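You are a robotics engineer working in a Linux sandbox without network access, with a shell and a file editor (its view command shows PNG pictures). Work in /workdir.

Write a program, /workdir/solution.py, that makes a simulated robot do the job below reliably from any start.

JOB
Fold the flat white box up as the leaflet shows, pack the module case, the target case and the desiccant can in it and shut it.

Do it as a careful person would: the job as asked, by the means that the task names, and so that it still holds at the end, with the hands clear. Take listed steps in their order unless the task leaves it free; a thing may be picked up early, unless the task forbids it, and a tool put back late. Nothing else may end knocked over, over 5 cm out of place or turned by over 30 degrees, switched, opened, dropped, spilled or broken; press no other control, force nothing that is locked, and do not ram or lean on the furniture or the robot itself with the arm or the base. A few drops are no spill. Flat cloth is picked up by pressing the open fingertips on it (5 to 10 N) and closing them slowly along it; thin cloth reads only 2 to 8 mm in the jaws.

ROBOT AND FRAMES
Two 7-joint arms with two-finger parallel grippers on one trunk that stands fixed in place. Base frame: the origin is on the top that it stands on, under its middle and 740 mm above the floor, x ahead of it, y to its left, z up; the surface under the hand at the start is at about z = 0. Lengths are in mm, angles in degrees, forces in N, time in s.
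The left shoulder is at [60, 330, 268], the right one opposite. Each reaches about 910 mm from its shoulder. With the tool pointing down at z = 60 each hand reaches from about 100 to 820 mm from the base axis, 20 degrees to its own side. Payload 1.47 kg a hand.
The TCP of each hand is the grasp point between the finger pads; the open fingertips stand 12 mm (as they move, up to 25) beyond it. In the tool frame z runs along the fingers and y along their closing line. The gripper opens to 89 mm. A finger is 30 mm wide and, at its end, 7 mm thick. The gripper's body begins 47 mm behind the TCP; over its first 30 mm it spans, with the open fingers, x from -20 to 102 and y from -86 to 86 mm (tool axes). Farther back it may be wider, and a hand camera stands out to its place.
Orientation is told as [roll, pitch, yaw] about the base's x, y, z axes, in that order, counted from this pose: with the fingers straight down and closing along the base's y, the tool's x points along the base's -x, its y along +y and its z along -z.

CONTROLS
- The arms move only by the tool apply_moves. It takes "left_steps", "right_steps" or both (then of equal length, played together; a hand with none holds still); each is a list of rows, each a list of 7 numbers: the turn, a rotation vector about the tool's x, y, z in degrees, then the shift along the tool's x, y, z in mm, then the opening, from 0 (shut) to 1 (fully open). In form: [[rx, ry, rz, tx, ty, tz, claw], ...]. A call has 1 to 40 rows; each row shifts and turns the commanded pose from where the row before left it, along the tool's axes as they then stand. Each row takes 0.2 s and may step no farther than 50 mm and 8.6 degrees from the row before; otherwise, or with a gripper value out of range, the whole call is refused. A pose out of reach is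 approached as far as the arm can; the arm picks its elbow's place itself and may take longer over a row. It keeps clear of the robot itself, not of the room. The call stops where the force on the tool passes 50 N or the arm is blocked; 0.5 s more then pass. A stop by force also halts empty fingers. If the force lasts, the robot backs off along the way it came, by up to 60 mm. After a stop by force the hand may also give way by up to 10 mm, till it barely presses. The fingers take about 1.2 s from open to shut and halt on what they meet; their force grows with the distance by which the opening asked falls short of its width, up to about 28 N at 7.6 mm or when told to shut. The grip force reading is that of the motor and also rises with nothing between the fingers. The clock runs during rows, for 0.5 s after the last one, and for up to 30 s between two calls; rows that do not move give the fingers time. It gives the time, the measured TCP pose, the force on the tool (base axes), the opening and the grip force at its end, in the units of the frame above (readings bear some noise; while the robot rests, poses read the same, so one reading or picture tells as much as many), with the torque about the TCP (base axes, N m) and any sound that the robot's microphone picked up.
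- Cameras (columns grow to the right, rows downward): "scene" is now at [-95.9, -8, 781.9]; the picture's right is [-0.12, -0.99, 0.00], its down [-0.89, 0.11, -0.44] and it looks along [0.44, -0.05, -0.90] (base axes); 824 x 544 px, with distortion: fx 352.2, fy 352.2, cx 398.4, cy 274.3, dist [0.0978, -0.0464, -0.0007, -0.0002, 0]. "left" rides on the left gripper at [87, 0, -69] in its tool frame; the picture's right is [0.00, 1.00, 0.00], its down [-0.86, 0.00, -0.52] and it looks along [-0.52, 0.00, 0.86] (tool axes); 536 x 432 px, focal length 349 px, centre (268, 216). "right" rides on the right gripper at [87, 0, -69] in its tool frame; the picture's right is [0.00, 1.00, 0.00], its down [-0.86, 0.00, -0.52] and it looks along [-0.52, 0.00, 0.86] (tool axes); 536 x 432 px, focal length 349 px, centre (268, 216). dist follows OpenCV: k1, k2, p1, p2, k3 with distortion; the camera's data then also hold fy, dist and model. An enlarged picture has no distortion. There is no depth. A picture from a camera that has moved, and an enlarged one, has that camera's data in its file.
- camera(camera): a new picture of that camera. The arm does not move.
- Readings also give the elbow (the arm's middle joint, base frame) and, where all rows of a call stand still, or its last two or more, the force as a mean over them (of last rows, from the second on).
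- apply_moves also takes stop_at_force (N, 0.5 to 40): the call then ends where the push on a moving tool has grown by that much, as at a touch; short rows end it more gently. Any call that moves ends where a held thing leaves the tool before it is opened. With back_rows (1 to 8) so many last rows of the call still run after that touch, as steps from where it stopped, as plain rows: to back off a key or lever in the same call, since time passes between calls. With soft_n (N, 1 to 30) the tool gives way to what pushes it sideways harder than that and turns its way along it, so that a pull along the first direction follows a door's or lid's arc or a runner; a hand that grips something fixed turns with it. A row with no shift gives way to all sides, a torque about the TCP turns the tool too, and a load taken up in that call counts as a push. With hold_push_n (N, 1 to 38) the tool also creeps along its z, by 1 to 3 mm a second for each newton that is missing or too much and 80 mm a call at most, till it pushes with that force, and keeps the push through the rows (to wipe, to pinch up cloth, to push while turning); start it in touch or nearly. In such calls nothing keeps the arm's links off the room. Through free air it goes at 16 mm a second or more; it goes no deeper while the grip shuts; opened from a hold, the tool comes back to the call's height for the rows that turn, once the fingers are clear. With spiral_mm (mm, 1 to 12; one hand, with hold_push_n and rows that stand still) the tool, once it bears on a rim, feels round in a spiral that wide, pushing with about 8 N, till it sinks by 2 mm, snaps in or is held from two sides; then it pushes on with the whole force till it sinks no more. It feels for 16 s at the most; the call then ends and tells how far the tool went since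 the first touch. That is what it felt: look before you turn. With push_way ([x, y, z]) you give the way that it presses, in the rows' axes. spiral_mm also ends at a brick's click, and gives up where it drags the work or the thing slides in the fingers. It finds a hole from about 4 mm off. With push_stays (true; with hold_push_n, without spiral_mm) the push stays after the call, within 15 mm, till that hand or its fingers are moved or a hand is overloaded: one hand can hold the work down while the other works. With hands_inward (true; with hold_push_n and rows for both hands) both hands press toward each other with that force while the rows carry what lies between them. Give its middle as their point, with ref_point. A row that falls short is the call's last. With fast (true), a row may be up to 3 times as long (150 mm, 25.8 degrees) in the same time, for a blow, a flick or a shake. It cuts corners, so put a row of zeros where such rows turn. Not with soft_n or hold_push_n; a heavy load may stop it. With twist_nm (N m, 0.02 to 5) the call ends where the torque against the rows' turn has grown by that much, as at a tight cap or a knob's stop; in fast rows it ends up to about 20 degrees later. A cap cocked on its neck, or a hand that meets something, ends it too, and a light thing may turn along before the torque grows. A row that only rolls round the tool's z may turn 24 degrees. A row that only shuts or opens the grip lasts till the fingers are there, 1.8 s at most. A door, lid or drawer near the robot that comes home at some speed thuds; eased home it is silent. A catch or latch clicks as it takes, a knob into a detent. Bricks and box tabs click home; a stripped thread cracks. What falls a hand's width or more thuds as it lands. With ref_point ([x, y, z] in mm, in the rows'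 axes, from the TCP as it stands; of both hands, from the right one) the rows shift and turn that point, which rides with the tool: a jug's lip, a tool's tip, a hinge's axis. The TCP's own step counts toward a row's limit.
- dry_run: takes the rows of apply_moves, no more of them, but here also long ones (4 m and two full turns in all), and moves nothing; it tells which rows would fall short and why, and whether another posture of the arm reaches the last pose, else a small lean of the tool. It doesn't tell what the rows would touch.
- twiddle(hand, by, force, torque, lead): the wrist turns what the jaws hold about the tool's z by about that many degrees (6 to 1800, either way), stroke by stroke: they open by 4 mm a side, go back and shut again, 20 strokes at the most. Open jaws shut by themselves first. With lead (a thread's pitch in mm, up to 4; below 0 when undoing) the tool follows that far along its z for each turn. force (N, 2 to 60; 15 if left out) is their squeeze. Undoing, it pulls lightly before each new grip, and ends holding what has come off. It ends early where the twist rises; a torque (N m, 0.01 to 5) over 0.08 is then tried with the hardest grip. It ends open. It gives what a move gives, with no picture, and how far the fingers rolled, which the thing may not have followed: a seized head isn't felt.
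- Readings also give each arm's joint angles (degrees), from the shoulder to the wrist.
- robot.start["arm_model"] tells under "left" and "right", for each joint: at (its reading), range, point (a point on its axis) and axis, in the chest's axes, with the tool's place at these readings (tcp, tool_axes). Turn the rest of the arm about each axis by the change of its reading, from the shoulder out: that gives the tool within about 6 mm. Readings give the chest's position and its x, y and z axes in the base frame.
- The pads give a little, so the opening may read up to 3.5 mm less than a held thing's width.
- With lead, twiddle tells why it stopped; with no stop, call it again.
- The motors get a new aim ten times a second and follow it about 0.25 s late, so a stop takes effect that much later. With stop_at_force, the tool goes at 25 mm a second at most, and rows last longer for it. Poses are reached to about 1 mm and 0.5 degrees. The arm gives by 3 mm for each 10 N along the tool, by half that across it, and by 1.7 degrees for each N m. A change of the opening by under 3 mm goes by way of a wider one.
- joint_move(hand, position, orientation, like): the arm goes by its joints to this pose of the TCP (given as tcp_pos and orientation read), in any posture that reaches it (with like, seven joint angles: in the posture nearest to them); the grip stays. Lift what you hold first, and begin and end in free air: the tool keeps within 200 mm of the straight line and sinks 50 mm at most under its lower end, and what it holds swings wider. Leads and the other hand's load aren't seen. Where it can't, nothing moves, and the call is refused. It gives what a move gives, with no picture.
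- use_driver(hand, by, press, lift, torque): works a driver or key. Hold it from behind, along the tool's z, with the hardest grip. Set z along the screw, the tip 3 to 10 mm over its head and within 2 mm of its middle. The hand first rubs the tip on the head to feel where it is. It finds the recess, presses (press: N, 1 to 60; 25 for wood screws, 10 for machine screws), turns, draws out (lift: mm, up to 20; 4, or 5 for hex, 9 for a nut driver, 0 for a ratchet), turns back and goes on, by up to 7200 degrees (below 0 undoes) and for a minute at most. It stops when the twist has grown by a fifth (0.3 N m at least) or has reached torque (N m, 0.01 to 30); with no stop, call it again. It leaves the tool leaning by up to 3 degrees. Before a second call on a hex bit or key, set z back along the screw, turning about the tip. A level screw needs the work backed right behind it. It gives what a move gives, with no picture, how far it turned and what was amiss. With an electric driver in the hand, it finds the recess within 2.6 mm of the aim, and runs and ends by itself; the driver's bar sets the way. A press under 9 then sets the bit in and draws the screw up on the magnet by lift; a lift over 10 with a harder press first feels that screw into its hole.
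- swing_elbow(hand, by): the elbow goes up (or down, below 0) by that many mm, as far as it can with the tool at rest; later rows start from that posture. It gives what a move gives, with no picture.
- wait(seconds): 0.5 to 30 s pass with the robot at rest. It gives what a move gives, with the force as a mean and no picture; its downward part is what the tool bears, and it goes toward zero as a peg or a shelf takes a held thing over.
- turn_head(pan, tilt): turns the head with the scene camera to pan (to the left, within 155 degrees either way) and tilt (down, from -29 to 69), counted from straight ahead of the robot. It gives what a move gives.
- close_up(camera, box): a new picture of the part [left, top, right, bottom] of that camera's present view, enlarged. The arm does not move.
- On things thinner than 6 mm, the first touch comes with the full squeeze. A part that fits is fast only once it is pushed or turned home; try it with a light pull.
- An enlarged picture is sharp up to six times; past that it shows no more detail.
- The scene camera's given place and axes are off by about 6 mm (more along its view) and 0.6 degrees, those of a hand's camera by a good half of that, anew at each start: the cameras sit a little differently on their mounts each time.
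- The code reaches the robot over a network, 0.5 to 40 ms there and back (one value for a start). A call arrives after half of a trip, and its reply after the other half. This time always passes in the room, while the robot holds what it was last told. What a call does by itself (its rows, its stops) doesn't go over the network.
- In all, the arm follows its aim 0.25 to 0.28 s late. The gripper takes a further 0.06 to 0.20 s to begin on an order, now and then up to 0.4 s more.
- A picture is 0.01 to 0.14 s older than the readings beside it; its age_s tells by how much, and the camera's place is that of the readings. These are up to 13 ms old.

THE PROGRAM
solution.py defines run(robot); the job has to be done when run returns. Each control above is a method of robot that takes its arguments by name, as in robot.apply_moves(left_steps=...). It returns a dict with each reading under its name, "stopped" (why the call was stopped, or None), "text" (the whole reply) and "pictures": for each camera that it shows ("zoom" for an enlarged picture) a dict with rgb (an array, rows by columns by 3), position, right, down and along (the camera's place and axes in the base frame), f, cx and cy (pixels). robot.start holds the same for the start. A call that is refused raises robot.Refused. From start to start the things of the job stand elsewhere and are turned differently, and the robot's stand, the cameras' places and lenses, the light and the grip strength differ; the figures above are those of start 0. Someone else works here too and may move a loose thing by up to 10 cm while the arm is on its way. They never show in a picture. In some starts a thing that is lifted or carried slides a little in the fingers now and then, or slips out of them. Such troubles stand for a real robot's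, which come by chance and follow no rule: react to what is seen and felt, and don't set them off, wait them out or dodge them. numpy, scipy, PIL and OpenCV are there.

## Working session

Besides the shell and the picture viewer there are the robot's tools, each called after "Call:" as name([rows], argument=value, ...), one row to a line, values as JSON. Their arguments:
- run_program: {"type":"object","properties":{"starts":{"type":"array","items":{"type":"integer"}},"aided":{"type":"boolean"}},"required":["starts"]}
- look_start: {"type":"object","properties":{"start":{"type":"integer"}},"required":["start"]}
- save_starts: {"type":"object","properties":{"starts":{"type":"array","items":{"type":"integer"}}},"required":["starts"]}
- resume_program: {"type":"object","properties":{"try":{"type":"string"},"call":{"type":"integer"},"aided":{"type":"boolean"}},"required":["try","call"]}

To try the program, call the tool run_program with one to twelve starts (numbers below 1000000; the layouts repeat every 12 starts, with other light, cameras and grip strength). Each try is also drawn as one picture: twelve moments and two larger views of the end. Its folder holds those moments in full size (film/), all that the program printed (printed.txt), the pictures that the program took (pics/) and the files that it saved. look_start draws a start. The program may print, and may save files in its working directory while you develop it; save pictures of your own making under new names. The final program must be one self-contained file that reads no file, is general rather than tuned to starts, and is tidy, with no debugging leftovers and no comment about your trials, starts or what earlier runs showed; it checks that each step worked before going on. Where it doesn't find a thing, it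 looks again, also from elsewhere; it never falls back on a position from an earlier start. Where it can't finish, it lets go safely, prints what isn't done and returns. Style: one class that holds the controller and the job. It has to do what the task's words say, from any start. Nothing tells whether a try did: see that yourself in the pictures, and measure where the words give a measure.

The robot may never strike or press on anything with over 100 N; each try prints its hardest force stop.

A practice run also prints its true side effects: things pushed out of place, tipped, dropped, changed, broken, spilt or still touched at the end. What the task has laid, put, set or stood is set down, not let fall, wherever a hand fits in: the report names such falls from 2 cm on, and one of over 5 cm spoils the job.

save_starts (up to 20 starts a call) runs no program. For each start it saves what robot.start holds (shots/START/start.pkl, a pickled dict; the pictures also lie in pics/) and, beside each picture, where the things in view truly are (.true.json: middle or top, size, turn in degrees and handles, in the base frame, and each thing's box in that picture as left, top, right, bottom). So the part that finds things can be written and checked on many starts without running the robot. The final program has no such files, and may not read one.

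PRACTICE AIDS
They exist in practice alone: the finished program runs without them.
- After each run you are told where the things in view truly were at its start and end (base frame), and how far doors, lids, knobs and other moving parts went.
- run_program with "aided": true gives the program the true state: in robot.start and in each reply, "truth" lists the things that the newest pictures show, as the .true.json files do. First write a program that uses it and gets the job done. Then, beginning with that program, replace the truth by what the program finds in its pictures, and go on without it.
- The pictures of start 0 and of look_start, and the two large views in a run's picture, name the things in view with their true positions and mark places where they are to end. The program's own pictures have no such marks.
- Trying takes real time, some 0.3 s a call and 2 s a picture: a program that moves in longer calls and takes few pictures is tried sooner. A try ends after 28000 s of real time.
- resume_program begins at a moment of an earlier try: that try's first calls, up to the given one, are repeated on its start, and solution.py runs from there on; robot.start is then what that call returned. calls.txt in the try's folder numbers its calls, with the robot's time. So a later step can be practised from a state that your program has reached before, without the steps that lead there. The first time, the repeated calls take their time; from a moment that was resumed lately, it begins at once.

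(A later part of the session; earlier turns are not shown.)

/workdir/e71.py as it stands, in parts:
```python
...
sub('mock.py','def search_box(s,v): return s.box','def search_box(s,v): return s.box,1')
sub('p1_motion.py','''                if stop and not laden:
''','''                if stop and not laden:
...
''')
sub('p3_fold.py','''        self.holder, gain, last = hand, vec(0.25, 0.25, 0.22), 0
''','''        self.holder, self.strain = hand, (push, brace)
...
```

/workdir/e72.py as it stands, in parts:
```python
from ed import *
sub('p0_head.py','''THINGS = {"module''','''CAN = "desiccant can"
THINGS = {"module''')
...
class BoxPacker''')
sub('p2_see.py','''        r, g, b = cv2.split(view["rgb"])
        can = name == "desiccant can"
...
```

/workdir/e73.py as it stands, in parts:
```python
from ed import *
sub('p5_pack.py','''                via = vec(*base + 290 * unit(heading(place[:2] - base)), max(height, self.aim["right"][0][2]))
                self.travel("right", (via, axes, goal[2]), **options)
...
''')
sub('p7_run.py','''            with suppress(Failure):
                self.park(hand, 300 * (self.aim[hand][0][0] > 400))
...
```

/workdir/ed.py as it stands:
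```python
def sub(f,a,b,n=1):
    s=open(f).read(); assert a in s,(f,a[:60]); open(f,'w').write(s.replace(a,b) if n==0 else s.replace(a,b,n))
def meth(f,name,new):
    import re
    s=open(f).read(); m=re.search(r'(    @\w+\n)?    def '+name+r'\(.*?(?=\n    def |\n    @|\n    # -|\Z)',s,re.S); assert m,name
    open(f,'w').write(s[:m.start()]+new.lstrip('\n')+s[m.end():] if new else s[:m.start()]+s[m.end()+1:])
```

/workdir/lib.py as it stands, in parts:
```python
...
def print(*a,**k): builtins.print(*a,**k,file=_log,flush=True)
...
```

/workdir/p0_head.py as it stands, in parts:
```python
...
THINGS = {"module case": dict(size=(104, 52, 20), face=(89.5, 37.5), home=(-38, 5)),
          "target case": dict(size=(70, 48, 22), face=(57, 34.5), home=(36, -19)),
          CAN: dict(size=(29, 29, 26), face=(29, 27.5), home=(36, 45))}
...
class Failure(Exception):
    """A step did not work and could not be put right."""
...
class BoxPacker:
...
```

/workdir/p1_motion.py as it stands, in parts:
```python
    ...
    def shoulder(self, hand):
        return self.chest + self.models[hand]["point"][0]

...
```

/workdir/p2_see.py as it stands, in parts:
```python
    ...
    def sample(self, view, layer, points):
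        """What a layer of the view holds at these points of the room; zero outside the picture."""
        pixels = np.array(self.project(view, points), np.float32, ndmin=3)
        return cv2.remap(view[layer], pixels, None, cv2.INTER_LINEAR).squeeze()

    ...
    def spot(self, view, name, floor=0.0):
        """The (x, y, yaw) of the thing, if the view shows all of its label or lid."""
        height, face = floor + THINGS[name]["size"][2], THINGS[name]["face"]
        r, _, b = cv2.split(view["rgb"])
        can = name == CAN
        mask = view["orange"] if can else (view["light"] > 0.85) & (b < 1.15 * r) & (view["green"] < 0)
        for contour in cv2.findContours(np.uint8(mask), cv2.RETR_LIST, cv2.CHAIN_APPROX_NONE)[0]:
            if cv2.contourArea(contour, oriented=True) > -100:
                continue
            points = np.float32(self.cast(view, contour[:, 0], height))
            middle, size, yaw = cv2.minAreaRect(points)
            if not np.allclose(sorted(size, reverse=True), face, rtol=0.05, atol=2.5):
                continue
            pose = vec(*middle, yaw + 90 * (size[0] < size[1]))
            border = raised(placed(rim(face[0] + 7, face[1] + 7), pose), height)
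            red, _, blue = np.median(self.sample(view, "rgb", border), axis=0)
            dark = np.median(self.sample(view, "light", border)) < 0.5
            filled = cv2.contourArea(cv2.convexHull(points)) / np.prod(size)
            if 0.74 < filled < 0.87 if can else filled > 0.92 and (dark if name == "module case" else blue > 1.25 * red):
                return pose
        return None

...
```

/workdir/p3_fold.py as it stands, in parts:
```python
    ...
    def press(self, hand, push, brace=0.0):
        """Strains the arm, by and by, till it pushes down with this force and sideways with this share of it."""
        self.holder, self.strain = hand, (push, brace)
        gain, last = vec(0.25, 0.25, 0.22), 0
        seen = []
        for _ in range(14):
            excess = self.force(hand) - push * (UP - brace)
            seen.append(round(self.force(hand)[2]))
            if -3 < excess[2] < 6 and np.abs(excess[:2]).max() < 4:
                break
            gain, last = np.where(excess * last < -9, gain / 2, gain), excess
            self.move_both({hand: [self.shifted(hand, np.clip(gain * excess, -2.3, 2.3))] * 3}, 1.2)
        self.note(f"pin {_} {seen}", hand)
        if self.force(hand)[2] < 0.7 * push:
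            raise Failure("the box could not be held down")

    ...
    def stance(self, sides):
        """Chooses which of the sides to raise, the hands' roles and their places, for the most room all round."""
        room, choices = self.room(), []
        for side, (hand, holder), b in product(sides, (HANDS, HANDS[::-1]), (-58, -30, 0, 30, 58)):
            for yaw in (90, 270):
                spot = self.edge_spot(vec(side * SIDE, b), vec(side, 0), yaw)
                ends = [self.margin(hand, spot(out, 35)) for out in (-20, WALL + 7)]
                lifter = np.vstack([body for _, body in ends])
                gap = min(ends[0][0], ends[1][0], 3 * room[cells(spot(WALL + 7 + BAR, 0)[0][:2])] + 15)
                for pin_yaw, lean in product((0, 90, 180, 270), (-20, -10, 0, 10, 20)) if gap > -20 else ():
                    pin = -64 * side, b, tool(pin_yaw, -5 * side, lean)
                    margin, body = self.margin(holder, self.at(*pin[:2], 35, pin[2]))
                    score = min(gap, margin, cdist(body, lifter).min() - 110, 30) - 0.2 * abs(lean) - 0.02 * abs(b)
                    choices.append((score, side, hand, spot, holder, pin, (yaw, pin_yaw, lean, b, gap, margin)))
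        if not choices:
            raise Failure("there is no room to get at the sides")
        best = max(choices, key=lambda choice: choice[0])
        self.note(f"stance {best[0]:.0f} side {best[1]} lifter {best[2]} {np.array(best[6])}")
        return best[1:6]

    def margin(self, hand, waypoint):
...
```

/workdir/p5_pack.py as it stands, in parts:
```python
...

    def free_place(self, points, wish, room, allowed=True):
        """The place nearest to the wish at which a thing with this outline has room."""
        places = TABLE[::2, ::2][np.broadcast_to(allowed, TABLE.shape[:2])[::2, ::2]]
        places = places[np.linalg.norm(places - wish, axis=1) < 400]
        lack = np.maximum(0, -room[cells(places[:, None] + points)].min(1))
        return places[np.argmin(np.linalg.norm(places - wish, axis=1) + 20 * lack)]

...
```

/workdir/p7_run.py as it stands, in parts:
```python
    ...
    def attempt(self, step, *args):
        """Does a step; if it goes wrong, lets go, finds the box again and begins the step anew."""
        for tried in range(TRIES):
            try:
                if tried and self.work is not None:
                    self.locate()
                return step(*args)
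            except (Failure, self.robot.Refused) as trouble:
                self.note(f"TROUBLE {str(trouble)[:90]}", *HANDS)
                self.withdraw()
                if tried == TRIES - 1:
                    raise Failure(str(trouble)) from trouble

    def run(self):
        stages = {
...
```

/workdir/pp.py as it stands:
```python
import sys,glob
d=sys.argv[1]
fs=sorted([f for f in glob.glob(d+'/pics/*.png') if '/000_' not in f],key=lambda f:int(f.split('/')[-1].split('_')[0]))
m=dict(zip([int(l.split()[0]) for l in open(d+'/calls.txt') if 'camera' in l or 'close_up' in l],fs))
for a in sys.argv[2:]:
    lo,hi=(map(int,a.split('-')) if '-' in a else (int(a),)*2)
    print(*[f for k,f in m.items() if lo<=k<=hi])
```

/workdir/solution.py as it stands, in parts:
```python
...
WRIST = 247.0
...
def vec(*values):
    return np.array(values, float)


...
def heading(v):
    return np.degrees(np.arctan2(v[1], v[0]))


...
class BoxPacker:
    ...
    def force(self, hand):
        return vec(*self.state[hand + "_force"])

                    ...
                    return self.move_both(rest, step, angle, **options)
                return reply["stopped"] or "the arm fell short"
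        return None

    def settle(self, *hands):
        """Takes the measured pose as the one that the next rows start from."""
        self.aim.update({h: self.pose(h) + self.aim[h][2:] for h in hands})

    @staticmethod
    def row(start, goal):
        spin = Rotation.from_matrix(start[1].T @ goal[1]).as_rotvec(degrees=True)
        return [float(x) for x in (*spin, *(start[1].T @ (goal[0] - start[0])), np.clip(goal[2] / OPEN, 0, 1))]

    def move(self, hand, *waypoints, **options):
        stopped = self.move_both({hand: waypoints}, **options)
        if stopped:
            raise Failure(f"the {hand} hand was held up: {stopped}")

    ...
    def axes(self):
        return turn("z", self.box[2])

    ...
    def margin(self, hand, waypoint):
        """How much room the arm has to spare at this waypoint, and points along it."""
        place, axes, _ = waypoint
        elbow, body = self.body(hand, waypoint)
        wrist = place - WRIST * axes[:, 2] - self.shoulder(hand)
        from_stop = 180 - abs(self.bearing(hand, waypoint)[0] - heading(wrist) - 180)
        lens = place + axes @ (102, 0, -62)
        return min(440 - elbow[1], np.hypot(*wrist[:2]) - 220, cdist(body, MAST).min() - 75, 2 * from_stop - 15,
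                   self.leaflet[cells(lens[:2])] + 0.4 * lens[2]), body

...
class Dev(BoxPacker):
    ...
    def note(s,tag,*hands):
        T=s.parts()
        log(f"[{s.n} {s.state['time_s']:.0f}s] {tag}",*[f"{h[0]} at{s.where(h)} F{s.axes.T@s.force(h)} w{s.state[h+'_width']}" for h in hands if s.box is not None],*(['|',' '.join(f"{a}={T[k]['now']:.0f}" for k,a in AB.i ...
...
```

```bash
cd /workdir && for s in 61 65 68; do echo == $s; grep -B14 -A10 TROUBLE runs/068_start$s/log.txt | cut -c1-230; done
```

```text
== 61
[633 1018s] module case at [-39.2   1.9] 90 | RS=88 RF=90 RB=84 WT=86 IW=93 BW=40 LW=103 RW=102 FL=58 LS? LF? LB? FW? [256, 1, 2] 0.0 0
[633 1018s] target case at [ 34. -22.] 89 | RS=88 RF=90 RB=84 WT=86 IW=93 BW=40 LW=103 RW=102 FL=58 LS? LF? LB? FW? [256, 1, 2] 0.0 0
[633 1018s] desiccant can at [37.4 45.6] 90 | RS=88 RF=90 RB=84 WT=86 IW=93 BW=40 LW=103 RW=102 FL=58 LS? LF? LB? FW? [256, 1, 2] 0.0 0
[633 1018s] STEP shut () | RS=88 RF=90 RB=84 WT=86 IW=93 BW=40 LW=103 RW=102 FL=58 LS? LF? LB? FW? [256, 1, 2] 0.0 0
  <635> swing right 40 [312.6   1.8 300.6] [17.6, -14.2, 31.4, 117.5, 7.5, 74.9, 46.0] by 22 from J3 31.4 0.8s [-0.1 -0.1 -0.1]
  <635> right hand out of reach, approached as far as the arm can: row 1
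[637 1021s] located [256.7   2.1  -0.1] 0.91 | RS=88 RF=90 RB=84 WT=86 IW=93 BW=40 LW=103 RW=102 FL=58 LS? LF? LB? FW? [256, 1, 2] 0.0 0
[637 1021s] module case at [-39.2   1.9] 90 | RS=88 RF=90 RB=84 WT=86 IW=93 BW=40 LW=103 RW=102 FL=58 LS? LF? LB? FW? [256, 1, 2] 0.0 0
[637 1021s] target case at [ 34.  -22.1] 90 | RS=88 RF=90 RB=84 WT=86 IW=93 BW=40 LW=103 RW=102 FL=58 LS? LF? LB? FW? [256, 1, 2] 0.0 0
[637 1021s] desiccant can at [37.4 45.7] 90 | RS=88 RF=90 RB=84 WT=86 IW=93 BW=40 LW=103 RW=102 FL=58 LS? LF? LB? FW? [256, 1, 2] 0.0 0
  <639> swing right 53 [290.4 -28.8 218.3] [19.2, -19.5, 30.6, 135.5, 11.4, 62.0, 43.2] by 24 from J3 30.6 0.8s [0.1 0.  0. ]
  <639> right hand out of reach, approached as far as the arm can: row 1
  <641> swing right 46 [255.6 -74.5  83.1] [20.9, -15.4, 33.8, 157.5, 14.3, 36.2, 42.0] by 23 from J3 33.8 0.9s [0.2 0.2 0.4]
  <641> right hand out of reach, approached as far as the arm can: row 1
[645 1029s] TROUBLE the fingers did not go over the front wall l at[ 63.  328.6 166.4] F[0.9 0.3 0.1] w88.7 r at[  1.6 -79.   24.6] F[-0.2 -0.   1. ] w29.7 | LS=88 RS=88 LF=90 RF=90 LB=88 RB=84 FW=89 WT=86 IW=93 BW=40 FL=58 LID? L
  <652> swing right 53 [ 285.5 -131.6  127.5] [19.1, -26.9, 23.2, 158.5, 14.1, 47.5, 58.2] by 27 from J3 28.1 0.9s [-0.4  0.1 -0.5]
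  <652> right hand out of reach, approached as far as the arm can: row 1
[659 1046s] located [256.5   1.9  -0.2] 0.83 | RS=88 RF=90 RB=84 WT=86 IW=93 BW=40 LW=103 RW=102 FL=58 LS? LF? LB? FW? [256, 1, 2] 0.0 0
[662 1048s] located [256.3   2.   -0.1] 0.82 | RS=88 RF=90 RB=84 WT=86 IW=93 BW=40 LW=103 RW=102 FL=58 LS? LF? LB? FW? [256, 1, 2] 0.0 0
[662 1048s] module case at [-39.    1.9] 90 | RS=88 RF=90 RB=84 WT=86 IW=93 BW=40 LW=103 RW=102 FL=58 LS? LF? LB? FW? [256, 1, 2] 0.0 0
[662 1048s] target case at [ 34.3 -20.8] 90 | RS=88 RF=90 RB=84 WT=86 IW=93 BW=40 LW=103 RW=102 FL=58 LS? LF? LB? FW? [256, 1, 2] 0.0 0
[662 1048s] desiccant can at [37.3 45.7] 177 | RS=88 RF=90 RB=84 WT=86 IW=93 BW=40 LW=103 RW=102 FL=58 LS? LF? LB? FW? [256, 1, 2] 0.0 0
[669 1055s] pinched the front wall r at[ -0.9 -77.3  26.4] F[ 0.1 -0.1 -0.5] w9.4 | LS=89 RS=88 LF=90 RF=90 LB=88 RB=84 FW=89 WT=86 IW=95 BW=40 FL=58 LID? LW? RW? [256, 3, 2] 0.0 0
[670 1056s] slid r at[ -0.7 -77.5  27. ] F[-0.1  0.   0.6] w9.4 | LS=89 RS=88 LF=90 RF=90 LB=88 RB=84 FW=89 WT=86 IW=95 BW=40 FL=58 LID? LW? RW? [255, 1, 2] 0.0 0
[674 1066s] upright l at[ 43.9 103.4 172.5] F[-0.1  1.2 -0.6] w0.0 | LS=89 RS=89 LF=90 RF=90 FW=89 WT=86 IW=95 BW=82 LID=6 LW=103 RW=102 FL=58 LB? RB? [255, 1, 2] 0.0 0
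== 65
[462 754s] pinched the wing l at[-104.9   87.8  159.9] F[1.  0.2 0.1] w2.7 | LS=88 RS=88 LF=90 RF=90 LB=89 RB=89 FW=89 WT=84 IW=95 BW=84 LID? RW? [258, -68, 1] -1.0 0
  <463> swing left 224 [180.2  -2.8 184.9] [-8.5, -56.1, 65.0, 139.4, 49.9, 78.9, 128.1]
[463 759s] twist l at[-78.8  64.4 160.2] F[-2.   1.6  2.6] w3.1 | LS=88 RS=88 LF=90 RF=90 RB=89 FW=89 WT=84 IW=95 BW=84 LID=6 LW=100 LB? RW? [258, -68, 1] 0.0 0
[468 769s] pin 1 [23, 28] r at[  2.8 -11.1   2.6] F[-1.1 -2.6 27.5] w0.0 | LS=88 RS=88 LF=90 RF=90 LB=86 RB=83 FW=89 WT=84 IW=95 BW=38 LW=57 RW? FL? [258, -68, 1] -1.0 0
  <469> swing left 96 [231.2  84.8 216.8] [3.7, -47.5, 42.8, 147.3, 31.1, 73.8, 61.9]
  <470> swing left 3 [304.9 203.5 187.3] [1.3, -41.0, 23.9, 156.1, 17.6, 63.4, 11.6]
[472 779s] fetched l at[ 45.   60.7 207.9] F[ 0.  -0.5 -0.4] w50.6 | LS=88 RS=88 LF=90 RF=90 LB=89 RB=89 FW=89 WT=84 IW=95 BW=84 RW=103 LID? LW? [258, -67, 1] -1.0 0
[475 787s] round l at[-95.   93.3 161. ] F[0.6 0.3 0.1] w37.1 | LS=88 RS=88 LF=90 RF=90 LB=89 RB=89 FW=89 WT=84 IW=95 BW=84 LW=57 LID? RW? [259, -67, 1] -1.0 0
[476 789s] round l at[-90.   90.6 160.2] F[-2.4  0.9  0.8] w24.1 | LS=88 RS=88 LF=90 RF=90 RB=89 FW=89 WT=84 IW=95 BW=84 LID=6 LW=70 LB? RW? [259, -67, 1] -1.0 0
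  <477> swing left 76 [172.7  16.9 185.1] [19.4, -34.6, 46.4, 145.9, 27.8, 62.9, 19.4]
[477 791s] round l at[-86.5  84.1 160. ] F[-6.1 -0.4  0.1] w22.8 | LS=88 RS=88 LF=90 RF=90 RB=89 FW=89 WT=84 IW=95 BW=85 LID=6 LW=105 LB? RW? [259, -67, 1] -1.0 0
[478 793s] round l at[-78.4  80.7 160.2] F[-2.5  0.5 -0.2] w31.6 | LS=88 RS=88 LF=90 RF=90 RB=89 FW=89 WT=84 IW=95 BW=83 LID=6 LW=114 LB? RW? [259, -67, 1] -1.0 0
[479 794s] round l at[-74.8  81.4 159.7] F[-2.9 -0.4  0.6] w27.1 | LS=88 RS=88 LF=90 RF=90 RB=88 FW=89 WT=84 IW=95 BW=79 LID=10 LW=128 FL=2 LB? RW? [259, -67, 1] -1.0 0
[480 795s] pinched the doubled wing l at[-74.8  81.3 159.7] F[-2.2 -1.   0.5] w26.8 | LS=88 RS=88 LF=90 RF=90 RB=88 FW=89 WT=84 IW=95 BW=79 LID=10 LW=128 FL=2 LB? RW? [259, -67, 1] -1.0 0
[480 795s] TROUBLE the doubled wing is not between the fingers l at[-74.8  81.3 159.7] F[-2.2 -1.   0.5] w26.8 r at[  3.8 -10.4   2.6] F[ 1.2 -0.4 24.2] w0.0 | LS=88 RS=88 LF=90 RF=90 RB=88 FW=89 WT=84 IW=95 BW=79 LID=10 LW=128 FL
[493 813s] located [260.9 -77.8   3.4] 0.84 | RS=88 RF=90 RB=83 FW=89 WT=84 IW=95 BW=39 LW=70 RW=103 LS? LF? LB? [260, -78, 2] 3.0 0
[496 815s] located [260.8 -77.9   3.4] 0.87 | RS=88 RF=90 RB=83 FW=89 WT=84 IW=95 BW=39 LW=70 RW=103 LS? LF? LB? [260, -78, 2] 3.0 0
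[509 830s] pin 6 [1, 8, 15, 24, 25, 29, 25] r at[ -0.2 -12.    2.7] F[-0.4 -2.4 25.2] w0.3 | LS=88 RS=88 LF=90 RF=90 LB=86 RB=83 FW=89 WT=84 IW=95 BW=39 LW? RW? [260, -78, 1] 3.0 0
[511 830s] pin 0 [25] r at[ -0.2 -12.    2.7] F[-0.4 -2.4 25.2] w0.3 | LS=88 RS=88 LF=90 RF=90 LB=86 RB=83 FW=89 WT=84 IW=95 BW=39 LW? RW? [260, -78, 1] 3.0 0
  <513> swing left 4 [289.6 193.  191.3] [5.6, -43.4, 23.1, 156.8, 17.2, 65.1, 18.6]
[515 842s] fetched l at[ 46.2  63.6 205.4] F[0.  0.1 0. ] w49.6 | LS=88 RS=88 LF=90 RF=90 LB=89 RB=89 FW=89 WT=84 IW=95 BW=84 RW=103 LID? LW? [260, -78, 1] 3.0 0
[518 850s] round l at[-96.5  95.9 160.1] F[0.  0.5 0.2] w36.4 | LS=88 RS=88 LF=90 RF=90 LB=89 RB=89 FW=89 WT=84 IW=95 BW=83 LW=70 LID? RW? [260, -78, 1] 3.0 0
[519 851s] round l at[-90.2  93.  158.6] F[-2.1  1.1 -0.4] w23.2 | LS=88 RS=88 LF=90 RF=90 RB=89 FW=89 WT=84 IW=95 BW=83 LID=6 LW=74 LB? RW? [260, -78, 1] 3.0 0
[520 853s] round l at[-85.9  86.2 158.6] F[-5.4  0.5  0.4] w23.2 | LS=88 RS=88 LF=90 RF=90 RB=89 FW=89 WT=84 IW=95 BW=85 LID=6 LW=113 LB? RW? [260, -78, 1] 3.0 0
  <521> swing left 83 [175.2   2.  183.6] [16.1, -32.5, 50.1, 143.7, 28.3, 61.8, 40.3]
== 68
[539 893s] pin 11 [5, 13, 36, 17, 16, 20, 17, 25, 24, 24, 21, 31] r at[  0.7 -12.1   2.5] F[-1.5 -3.1 31.3] w0.0 | LS=88 RS=88 LF=90 RF=90 LB=84 RB=84 FW=89 WT=84 IW=95 BW=37 LW? RW? [259, -66, 1] -1.0 0
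[541 893s] pin 0 [31] r at[  0.7 -12.1   2.5] F[-1.5 -3.1 31.3] w0.0 | LS=88 RS=88 LF=90 RF=90 LB=84 RB=84 FW=89 WT=84 IW=95 BW=37 LW? RW? [259, -66, 1] -1.0 0
[545 904s] fetched l at[ 47.5  62.1 207.5] F[-0.   0.7  0.1] w49.8 | LS=88 RS=88 LF=90 RF=90 LB=89 RB=89 FW=89 WT=84 IW=95 BW=84 RW=100 LID? LW? [260, -66, 1] -1.0 0
  <546> swing left 38 [309.6  -5.6 230.3] [0.4, -15.0, 49.2, 126.6, 12.8, 63.8, 41.9] by 5 from J3 49.3 0.9s [ 2.5 -0.1  0.3]
[549 908s] pinched the flap l at[ 28.8  86.8 199.9] F[0.3 0.8 0. ] w3.3 | LS=88 RS=88 LF=90 RF=90 RB=89 FW=89 WT=84 IW=95 BW=84 LID=6 RW=100 LB? LW? [260, -66, 1] -1.0 0
[550 913s] flap l at[ 29.1 242.5 107.5] F[2.8 1.2 2. ] w3.3 | LS=88 RS=88 LF=90 RF=90 RB=84 FW=89 WT=84 IW=95 BW=31 RW=100 FL=102 LB? LW? [260, -66, 1] -1.0 0
[558 927s] STEP pack () | LS=88 RS=88 LF=90 RF=90 LB=84 RB=84 FW=89 WT=84 IW=95 BW=42 FL=58 LW? RW? [260, -66, 2] -1.0 0
[564 932s] pinched the front wall r at[ -0.7 -77.1  25.7] F[ 0.2 -0.9  0. ] w9.4 | LS=88 RS=88 LF=90 RF=90 LB=84 RB=84 FW=89 WT=84 IW=97 BW=42 FL=58 LID? LW? RW? [260, -66, 2] -1.0 0
[565 935s] slid r at[ -1.1 -77.7  26.2] F[-0.3 -0.6  0.9] w9.4 | LS=88 RS=88 LF=90 RF=90 LB=84 RB=84 FW=89 WT=84 IW=97 BW=41 RW=100 FL=58 LID? LW? [253, 1, 2] 0.0 0
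[571 941s] located [254.5   0.6   0.2] 1.00 | RS=88 RF=90 RB=84 FW=89 WT=84 IW=95 BW=41 LW=103 RW=100 FL=58 LS? LF? LB? [253, 1, 2] 0.0 0
[571 941s] approach module case [ 344.  -252.   115.4] [25.3  0.   0. ] | RS=88 RF=90 RB=84 FW=89 WT=84 IW=95 BW=41 LW=103 RW=100 FL=58 LS? LF? LB? [253, 1, 2] 0.0 0
  <574> swing right 51 [ 343.6 -252.5  120.6] [36.5, -27.2, -22.5, 160.2, -14.3, 46.1, 90.9] by 26 from J3 -24.9 1.4s [ 0.   0.  -0.1]
  <574> right hand out of reach, approached as far as the arm can: row 1
[580 954s] pinched the module case r at[  89.1 -252.4   15.1] F[ 0.   0.2 -0.5] w0.1 | RS=88 LF=90 RF=90 FW=89 WT=84 IW=95 BW=40 LW=103 RW=100 FL=58 LS? LB? RB? [253, 1, 2] 0.0 0
[580 954s] TROUBLE the module case is not between the fingers l at[ 67.3 329.  166.8] F[-0.  -0.3 -0.2] w88.2 r at[  89.1 -252.4   15.1] F[ 0.   0.2 -0.5] w0.1 | RS=88 LF=90 RF=90 FW=89 WT=84 IW=95 BW=40 LW=103 RW=100 FL=58 LS? LB
[591 967s] located [254.2   0.5   0.2] 0.99 | RS=88 RF=90 RB=84 FW=89 WT=84 IW=95 BW=41 LW=103 RW=100 FL=58 LS? LF? LB? [253, 1, 2] 0.0 0
[594 969s] located [254.5   0.2   0.4] 0.99 | RS=88 RF=90 RB=84 FW=89 WT=84 IW=95 BW=41 LW=103 RW=100 FL=58 LS? LF? LB? [253, 1, 2] 0.0 0
[594 969s] approach module case [ 343.5 -251.6  115.5] [25.3  0.   0. ] | RS=88 RF=90 RB=84 FW=89 WT=84 IW=95 BW=41 LW=103 RW=100 FL=58 LS? LF? LB? [253, 1, 2] 0.0 0
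[602 979s] approach module case [ 379.  -205.5  127.4] [25.2  0.   0. ] | LB=84 RB=84 WT=84 BW=41 LW=103 RW=100 FL=58 LS? RS? LF? RF? FW? IW? [253, 1, 2] 0.0 0
[611 993s] pinched the module case r at[ 123.1 -206.6    6.6] F[-0.7 -0.5  0.6] w52.0 | RS=88 LF=90 RF=90 FW=89 WT=84 IW=95 BW=40 LW=103 RW=100 FL=58 LS? LB? RB? [253, 1, 2] 0.0 0
  <617> swing right 34 [ 270.9 -115.2   93.2] [26.9, -20.4, 20.3, 161.1, 11.4, 38.6, 126.5] by 22 from J3 20.4 0.8s [ 0.1 -0.5 -0.2]
  <617> right hand out of reach, approached as far as the arm can: row 1
  <619> swing right 20 [217.4   4.9  91.3] [29.8, -6.4, 35.5, 148.0, 6.0, 37.3, 149.9] by 21 from J3 35.5 0.8s [-0.4 -0.2 -1. ]
  <619> right hand out of reach, approached as far as the arm can: row 1
[623 1004s] ends [42 48 49 50 51 52] | LS=88 RS=88 LF=90 RF=90 LB=84 RB=84 FW=89 WT=84 IW=95 BW=41 LW=103 FL=58 LID? RW? [253, 1, 2] 0.0 0
```

```bash
cd /workdir && sed -n 640,647p runs/068_start61/calls.txt | cut -c1-260; echo; sed -n 571,582p runs/068_start68/calls.txt | cut -c1-260; python3 pp.py runs/068_start68 570-606
```

```text
640 1025.1 s apply_moves
641 1026.0 s swing_elbow
642 1026.9 s apply_moves
643 1027.0 s camera
644 1027.0 s camera
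645 1029.1 s apply_moves
646 1030.4 s apply_moves
647 1031.6 s apply_moves

571 940.8 s camera
572 943.2 s apply_moves
573 945.5 s apply_moves
574 946.9 s swing_elbow
575 948.0 s apply_moves
576 948.0 s camera
577 949.0 s apply_moves
578 951.9 s apply_moves
579 952.6 s apply_moves
580 954.3 s apply_moves
581 955.7 s apply_moves
582 957.0 s apply_moves
runs/068_start68/pics/627_right.png runs/068_start68/pics/633_right.png runs/068_start68/pics/648_right.png runs/068_start68/pics/651_right.png runs/068_start68/pics/655_right.png runs/068_start68/pics/659_right.png
```

View /workdir/runs/068_start61/film.png

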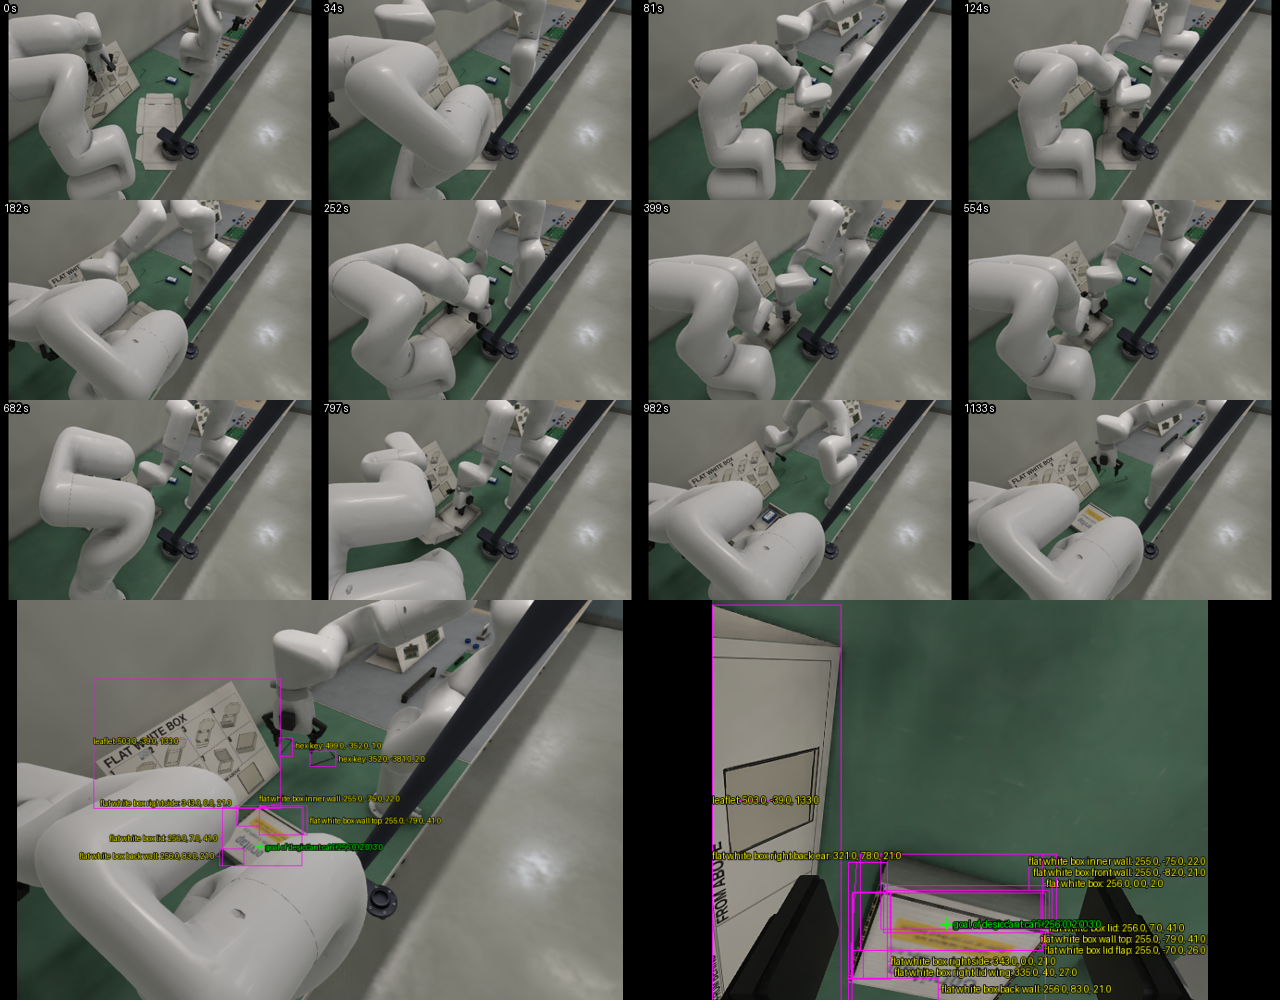

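```bash
cd /workdir && python3 - <<'E'
from ed import *
sub('p0_head.py','home=(36, -19)','home=(36, -16)')
sub('p3_fold.py',''', pin, (yaw, pin_yaw, lean, b, gap, margin)))''',''', pin))''')
sub('p3_fold.py','''        best = max(choices, key=lambda choice: choice[0])
        self.note(f"stance {best[0]:.0f} side {best[1]} lifter {best[2]} {np.array(best[6])}")
        return best[1:6]
''','''        return max(choices, key=lambda choice: choice[0])[1:]
''')
sub('p3_fold.py','''        seen = []
''','')
sub('p3_fold.py','''            seen.append(round(self.force(hand)[2]))
''','')
sub('p3_fold.py','pin {_} {seen}','pin {_}')
sub('p7_run.py','''                    raise Failure(str(trouble)) from trouble
''','''                    raise Failure(str(trouble)) from trouble
                print(f"Beginning a step anew because {trouble}.")
''')
E
cat > final.py <<'E'
import glob,re,ast
doc='''"""Folds the flat white box as its leaflet shows, packs the two cases and the desiccant can in it and shuts it.

The hand cameras find everything against the green mat. One hand holds the card down while the other bends each
crease well past its angle, as folded card springs back. Lengths are in mm, angles in degrees and forces in N.
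"""
'''
text=''.join(open(f).read() for f in sorted(glob.glob('p[0-7]_*.py')))
text=''.join(l for l in text.splitlines(True) if not l.lstrip().startswith('self.note('))
text=doc+text.rstrip()+'\n\n\ndef run(robot):\n    BoxPacker(robot).run()\n'
ast.parse(text); assert 'note(' not in text
open('solution.py','w').write(text)
print(len(text.splitlines()),'lines; longest',max(map(len,text.splitlines())))
# unused names
tree=ast.parse(text)
loads={n.id for n in ast.walk(tree) if isinstance(n,ast.Name) and isinstance(n.ctx,ast.Load)}|{n.attr for n in ast.walk(tree) if isinstance(n,ast.Attribute) and isinstance(n.ctx,ast.Load)}
for n in ast.walk(tree):
    if isinstance(n,ast.FunctionDef):
        if n.name not in loads and n.name not in('__init__',): print('unused def',n.name)
        L={m.id for m in ast.walk(n) if isinstance(m,ast.Name) and isinstance(m.ctx,ast.Load)}
        S={m.id for m in ast.walk(n) if isinstance(m,ast.Name) and isinstance(m.ctx,ast.Store)}|{a.arg for a in n.args.args}
        u=S-L-{'_'}
        if u: print('unused in',n.name,u)
for n in tree.body:
    if isinstance(n,ast.Assign):
        for t in n.targets:
            if t.id not in loads: print('unused const',t.id)
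    if isinstance(n,(ast.Import,ast.ImportFrom)):
        for a in n.names:
            if (a.asname or a.name) not in loads: print('unused import',a.name)
E
python3 final.py; grep -n -B2 -A1 "# ------" solution.py | head -70; tail -45 solution.py
```

```text
1466 lines; longest 121
unused in free_place {'self'}
175-        self.work = self.taken = self.leaflet = None
176-
177:    # ---------------------------------------------------------------- motion
178-
--
351-            self.travel("left", (vec(*ASIDE), tool(PARK["left"][1]), 0.0))
352-
353:    # ---------------------------------------------------------------- seeing
354-
--
586-        self.chart(views)
587-
588:    # ---------------------------------------------------------------- the box's frame
589-
--
635-        self.settle(hand)
636-
637:    # ---------------------------------------------------------------- folding flat panels
638-
--
701-        return felt
702-
703:    # ---------------------------------------------------------------- the sides and their ears
704-
--
904-        self.pin(hand, self.off_middle(), 25 * end, tool(180, 0, 19 * end), push)
905-
906:    # ---------------------------------------------------------------- the front wall
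907-
--
1014-        self.tray = True
1015-
1016:    # ---------------------------------------------------------------- the lid
1017-
--
1150-        self.unpin("right")
1151-
1152:    # ---------------------------------------------------------------- the things
1153-
--
1345-        raise Failure(f"the {missing[0]} does not lie in the tray")
1346-
1347:    # ---------------------------------------------------------------- shutting
1348-
--
1406-            raise Failure("the lid does not stay down with its flap inside")
1407-
1408:    # ---------------------------------------------------------------- the job
1409-
                if 1 < self.state[hand + "_width"] < 70:
                    self.grip(hand, max(self.state[hand + "_width"] + 16, 55 * (self.aim[hand][0][2] > 150)))
                self.move(hand, self.shifted(hand, 45 * UP), step=12)
        for hand in 2 * sorted(HANDS, key=lambda h: -self.aim[h][0][0]):
            with suppress(Failure):
                x, _, z = self.aim[hand][0]
                self.park(hand, 300 if x > 400 else z)

    def attempt(self, step, *args):
        """Does a step; if it goes wrong, lets go, finds the box again and begins the step anew."""
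        for tried in range(TRIES):
            try:
                if tried and self.work is not None:
                    self.locate()
                return step(*args)
            except (Failure, self.robot.Refused) as trouble:
                self.withdraw()
                if tried == TRIES - 1:
                    raise Failure(str(trouble)) from trouble
                print(f"Beginning a step anew because {trouble}.")

    def run(self):
        stages = {
            "finding the box and the things to pack": [(self.survey,), (self.clear_space,)],
            "folding the sides up": [(self.fold_sides,)],
            "folding the ears in": [(self.fold_ears, 1), (self.fold_ears, -1)],
            "raising the front wall": [(self.crease_roll,), (self.lift_front,)],
            "locking the front wall": [(self.lock_front,)],
            "raising the lid": [(self.crease_back,)],
            "folding the wings and the flap": [(self.fold_wing, 1), (self.fold_wing, -1), (self.bend_flap,)],
            "packing": [(self.pack,)],
            "shutting the box": [(self.shut,)],
        }
        for done, steps in enumerate(stages.values()):
            try:
                for step in steps:
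                    self.attempt(*step)
            except Failure as trouble:
                print(f"Stopped because {trouble}. Not done: {', '.join(list(stages)[done:])}.")
                return
        print("The box is folded, packed and shut.")


def run(robot):
    BoxPacker(robot).run()
```

```bash
cd /workdir && python3 - <<'E'
from ed import *
sub('p5_pack.py','''    def free_place(self, points''','''    @staticmethod
    def free_place(points''')
s=open('p7_run.py').read().replace('suppress(Failure)','suppress(Failure, self.robot.Refused)').replace('except (Failure, self.robot.Refused) as trouble','except (Failure, self.robot.Refused, ValueError, cv2.error) as trouble')
open('p7_run.py','w').write(s)
E
python3 final.py; awk 'length>120{print FILENAME": "FNR": "$0}' solution.py
```

```text
1467 lines; longest 121
solution.py: 261:         joints = vec(sign * heading(place - WRIST * axes[:, 2] - self.shoulder(hand)) - twist, -10, twist, 120, 0, 70, 0)
solution.py: 522:             if 0.74 < filled < 0.87 if can else filled > 0.92 and (dark if name == "module case" else blue > 1.25 * red):
```

```bash
cd /workdir && python3 - <<'E'
from ed import *
sub('p1_motion.py','''        joints = vec(sign * heading(place - WRIST * axes[:, 2] - self.shoulder(hand)) - twist, -10, twist, 120, 0, 70, 0)
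''','''        wrist = place - WRIST * axes[:, 2] - self.shoulder(hand)
        joints = vec(sign * heading(wrist) - twist, -10, twist, 120, 0, 70, 0)
''')
sub('p2_see.py','''            dark = np.median(self.sample(view, "light", border)) < 0.5
''','''            dark = np.median(self.sample(view, "light", border)) < 0.5
            own_colour = dark if name == "module case" else blue > 1.25 * red
''')
sub('p2_see.py','''(dark if name == "module case" else blue > 1.25 * red):''','own_colour:')
E
python3 final.py; cp solution.py final_v1.py
```

```text
1469 lines; longest 120
```

Call:
run_program(starts=[72,73,74,75,76,77,78,79,80,81,82,83], aided=false)

```text
start 72: the program ran to its end; ended at 1180 s after 751 calls; force stops 1, the hardest at 59 N; side effects: none; picture: runs/069_start72/film.png
truly, at the start (base frame, mm): flat white box middle [139.0, 170.0, 2.0], turned -176.0 degrees; module case middle [517.0, -288.0, 10.0], turned -38.0 degrees; flat white box inside top [139.0, 168.0, 3.0], turned -176.0 degrees; target case middle [329.0, -383.0, 11.0], turned -169.0 degrees; desiccant can middle [308.0, -312.0, 14.0], turned -43.0 degrees; leaflet middle [448.0, 248.0, 133.0], turned -84.0 degrees; flat white box left back ear middle [252.0, 77.0, 2.0], turned to 0.0 degrees (shut 90.0, open 0.0); flat white box left lid wing middle [249.0, -23.0, 2.0], turned to 0.0 degrees (shut 90.0, open 0.0); flat white box left side middle [245.0, 177.0, 2.0], turned to 0.0 degrees (shut 90.0, open 0.0); hex key middle [499.0, -152.0, 1.0], turned -78.0 degrees; flat white box back wall middle [146.0, 69.0, 2.0], turned to -0.0 degrees (shut 90.0, open 0.0); flat white box lid middle [153.0, -27.0, 2.0], turned to 0.0 degrees (shut 90.0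, open 0.0); flat white box left front ear middle [238.0, 279.0, 2.0], turned to 0.0 degrees (shut 90.0, open 0.0); hex key middle [259.0, -212.0, 2.0], turned -104.0 degrees; flat white box lid flap middle [159.0, -118.0, 2.0], turned to 0.0 degrees (shut 90.0, open 0.0); flat white box front wall middle [132.0, 271.0, 2.0], turned to -0.0 degrees (shut 90.0, open 0.0)
truly, at the end (base frame, mm): flat white box middle [256.0, 0.0, 2.0], turned 0.0 degrees; flat white box inside top [256.0, 2.0, 3.0], turned 0.0 degrees; target case middle [294.0, -15.0, 14.0], turned -90.0 degrees; desiccant can middle [294.0, 47.0, 17.0], turned -44.0 degrees; leaflet middle [448.0, 248.0, 133.0], turned -84.0 degrees; hex key middle [259.0, -212.0, 2.0], turned -104.0 degrees; flat white box wall top middle [256.0, -78.0, 41.0], turned to 84.7 degrees (shut 90.0, open 0.0); flat white box front wall middle [256.0, -82.0, 21.0], turned to 89.2 degrees (shut 90.0, open 0.0); flat white box inner wall middle [256.0, -74.0, 22.0], turned to 94.2 degrees (shut 90.0, open 0.0); flat white box lid flap middle [256.0, -70.0, 25.0], turned to 86.0 degrees (shut 90.0, open 0.0); hex key middle [499.0, -152.0, 1.0], turned -78.0 degrees; flat white box right side middle [343.0, 0.0, 21.0], turned to 89.0 degrees (shut 90.0, open 0.0); flat white box right lid wing middle [335.0, 5.0, 26.0], turned to 99.8 degrees (shut 90.0, open 0.0); flat white box lid middle [256.0, 7.0, 40.0], turned to 93.3 degrees (shut 90.0, open 0.0); flat white box right back ear middle [320.0, 79.0, 21.0], turned to 89.4 degrees (shut 90.0, open 0.0); flat white box back wall middle [256.0, 83.0, 21.0], turned to 86.8 degrees (shut 90.0, open 0.0)
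truly, parts that move: flat white box left back ear turns from 90 (shut) to 0 (open) degrees: 0 at the start, -2.2 to 146 on the way, 89.4 at the end; flat white box left lid wing turns from 90 (shut) to 0 (open) degrees: 0 at the start, 0 to 172 on the way, 99.7 at the end; flat white box left side turns from 90 (shut) to 0 (open) degrees: 0 at the start, 0 to 135.4 on the way, 89 at the end; flat white box back wall turns from 90 (shut) to 0 (open) degrees: -0 at the start, -2.5 to 90.7 on the way, 86.8 at the end; flat white box lid turns from 90 (shut) to 0 (open) degrees: 0 at the start, -3.4 to 93.3 on the way, 93.3 at the end; flat white box left front ear turns from 90 (shut) to 0 (open) degrees: 0 at the start, -2.2 to 143.1 on the way, 89.5 at the end; flat white box lid flap turns from 90 (shut) to 0 (open) degrees: 0 at the start, -0.4 to 107.2 on the way, 86 at the end; flat white box front wall turns from 90 (shut) to 0 (open) degrees: -0 at the start, -0.1 to 93.6 on the way, 89.2 at the end
The box is folded, packed and shut.

start 73: the program ran to its end; ended at 402 s after 277 calls; force stops 1, the hardest at 50 N; side effects: none; picture: runs/069_start73/film.png
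truly, at the start (base frame, mm): flat white box middle [175.0, -138.0, 2.0], turned 37.0 degrees; module case middle [255.0, -564.0, 10.0], turned 169.0 degrees; flat white box inside top [174.0, -137.0, 3.0], turned 37.0 degrees; target case middle [280.0, -410.0, 11.0], turned -169.0 degrees; desiccant can middle [579.0, -316.0, 14.0], turned 58.0 degrees; leaflet middle [503.0, -39.0, 133.0], turned -87.0 degrees; flat white box right side middle [260.0, -74.0, 2.0], turned to 0.0 degrees (shut 90.0, open 0.0); flat white box right front ear middle [321.0, -156.0, 2.0], turned to 0.0 degrees (shut 90.0, open 0.0); flat white box right back ear middle [199.0, 6.0, 2.0], turned to 0.0 degrees (shut 90.0, open 0.0); test socket middle [100.0, -979.0, 6.0], turned -95.0 degrees; test socket middle [182.0, -979.0, 6.0], turned -84.0 degrees; flat white box front wall middle [236.0, -219.0, 2.0], turned to -0.0 degrees (shut 90.0, open 0.0); flat white box wall top middle [250.0, -237.0, 2.0], turned to 0.0 degrees (shut 90.0, open 0.0); flat white box inner wall middle [263.0, -255.0, 2.0], turned to 0.0 degrees (shut 90.0, open 0.0); flat white box back wall middle [114.0, -57.0, 2.0], turned to -0.0 degrees (shut 90.0, open 0.0); flat white box right lid wing middle [132.0, 79.0, 2.0], turned to 0.0 degrees (shut 90.0, open 0.0)
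truly, at the end (base frame, mm): flat white box middle [247.0, 15.0, 2.0], turned 0.0 degrees; module case middle [255.0, -564.0, 10.0], turned 169.0 degrees; flat white box inside top [247.0, 16.0, 3.0], turned 0.0 degrees; target case middle [280.0, -410.0, 11.0], turned -169.0 degrees; flat white box right front ear middle [337.0, -88.0, 21.0], turned to -1.0 degrees (shut 90.0, open 0.0); flat white box inner wall middle [247.0, -132.0, 3.0], turned to 0.0 degrees (shut 90.0, open 0.0); flat white box right lid wing middle [343.0, 215.0, 2.0], turned to 0.0 degrees (shut 90.0, open 0.0); flat white box wall top middle [247.0, -110.0, 2.0], turned to 0.1 degrees (shut 90.0, open 0.0); flat white box lid middle [246.0, 212.0, 2.0], turned to -0.3 degrees (shut 90.0, open 0.0); flat white box front wall middle [247.0, -87.0, 2.0], turned to 0.9 degrees (shut 90.0, open 0.0); hex key middle [352.0, -382.0, 2.0], turned -115.0 degrees; flat white box right back ear middle [336.0, 115.0, 21.0], turned to -1.0 degrees (shut 90.0, open 0.0); leaflet middle [503.0, -39.0, 133.0], turned -87.0 degrees; flat white box left front ear middle [147.0, -88.0, 15.0], turned to 1.3 degrees (shut 90.0, open 0.0); flat white box left lid wing middle [149.0, 214.0, 2.0], turned to 0.0 degrees (shut 90.0, open 0.0); flat white box right side middle [336.0, 15.0, 21.0], turned to 80.1 degrees (shut 90.0, open 0.0)
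truly, parts that move: flat white box right side turns from 90 (shut) to 0 (open) degrees: 0 at the start, 0 to 136.2 on the way, 80.1 at the end; flat white box right front ear turns from 90 (shut) to 0 (open) degrees: 0 at the start, -3.9 to 0 on the way, -1 at the end; flat white box right back ear turns from 90 (shut) to 0 (open) degrees: 0 at the start, -3.9 to 0.1 on the way, -1 at the end; flat white box front wall turns from 90 (shut) to 0 (open) degrees: -0 at the start, -0 to 1 on the way, 0.9 at the end; flat white box wall top turns from 90 (shut) to 0 (open) degrees: 0 at the start, 0 to 0.1 on the way, 0.1 at the end; flat white box inner wall turns from 90 (shut) to 0 (open) degrees: 0 at the start, 0 to 0 on the way, 0 at the end; flat white box back wall turns from 90 (shut) to 0 (open) degrees: -0 at the start, -2.3 to 0.4 on the way, 0.2 at the end; flat white box right lid wing turns from 90 (shut) to 0 (open) degrees: 0 at the start, 0 to 0 on the way, 0 at the end
Beginning a step anew because the right hand was held up: stopped in row 4 (right hand): the force on the tool passed its limit at 50 N (the readings are from after the stop); the commanded pose is now the measured one.
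Beginning a step anew because the box has shifted.
Stopped because the box has shifted. Not done: folding the sides up, folding the ears in, raising the front wall, locking the front wall, raising the lid, folding the wings and the flap, packing, shutting the box.

start 74: the program ran to its end; ended at 1150 s after 708 calls; force stops 0; side effects: none; picture: runs/069_start74/film.png
truly, at the start (base frame, mm): flat white box middle [176.0, 149.0, 2.0], turned -161.0 degrees; module case middle [510.0, -83.0, 10.0], turned 142.0 degrees; flat white box inside top [177.0, 148.0, 3.0], turned -161.0 degrees; target case middle [387.0, -248.0, 11.0], turned 95.0 degrees; desiccant can middle [256.0, -283.0, 14.0], turned 160.0 degrees; leaflet middle [491.0, 256.0, 133.0], turned -95.0 degrees; hex key middle [499.0, -152.0, 1.0], turned -78.0 degrees; hex key middle [291.0, -230.0, 2.0], turned -135.0 degrees; flat white box left back ear middle [309.0, 89.0, 2.0], turned to 0.0 degrees (shut 90.0, open 0.0); flat white box lid flap middle [271.0, -124.0, 2.0], turned to 0.0 degrees (shut 90.0, open 0.0); flat white box left lid wing middle [333.0, -8.0, 2.0], turned to 0.0 degrees (shut 90.0, open 0.0); flat white box left side middle [276.0, 184.0, 2.0], turned to 0.0 degrees (shut 90.0, open 0.0); flat white box lid middle [241.0, -37.0, 2.0], turned to 0.0 degrees (shut 90.0, open 0.0); flat white box back wall middle [209.0, 54.0, 2.0], turned to -0.0 degrees (shut 90.0, open 0.0); flat white box left front ear middle [243.0, 281.0, 2.0], turned to 0.0 degrees (shut 90.0, open 0.0); flat white box right lid wing middle [150.0, -71.0, 2.0], turned to 0.0 degrees (shut 90.0, open 0.0)
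truly, at the end (base frame, mm): flat white box middle [253.0, 1.0, 2.0], turned 0.0 degrees; flat white box inside top [253.0, 2.0, 3.0], turned 0.0 degrees; target case middle [293.0, -20.0, 14.0], turned 90.0 degrees; hex key middle [291.0, -230.0, 2.0], turned -135.0 degrees; leaflet middle [492.0, 256.0, 133.0], turned -95.0 degrees; flat white box wall top middle [253.0, -78.0, 41.0], turned to 84.9 degrees (shut 90.0, open 0.0); flat white box front wall middle [253.0, -81.0, 21.0], turned to 89.2 degrees (shut 90.0, open 0.0); flat white box inner wall middle [253.0, -74.0, 22.0], turned to 94.0 degrees (shut 90.0, open 0.0); flat white box lid flap middle [253.0, -70.0, 25.0], turned to 86.1 degrees (shut 90.0, open 0.0); hex key middle [499.0, -152.0, 1.0], turned -78.0 degrees; flat white box right side middle [340.0, 0.0, 21.0], turned to 88.9 degrees (shut 90.0, open 0.0); flat white box right lid wing middle [332.0, 5.0, 26.0], turned to 102.3 degrees (shut 90.0, open 0.0); flat white box lid middle [253.0, 8.0, 41.0], turned to 93.1 degrees (shut 90.0, open 0.0); flat white box right back ear middle [318.0, 79.0, 21.0], turned to 89.4 degrees (shut 90.0, open 0.0); flat white box back wall middle [254.0, 83.0, 21.0], turned to 86.8 degrees (shut 90.0, open 0.0); flat white box left lid wing middle [174.0, 5.0, 26.0], turned to 102.3 degrees (shut 90.0, open 0.0)
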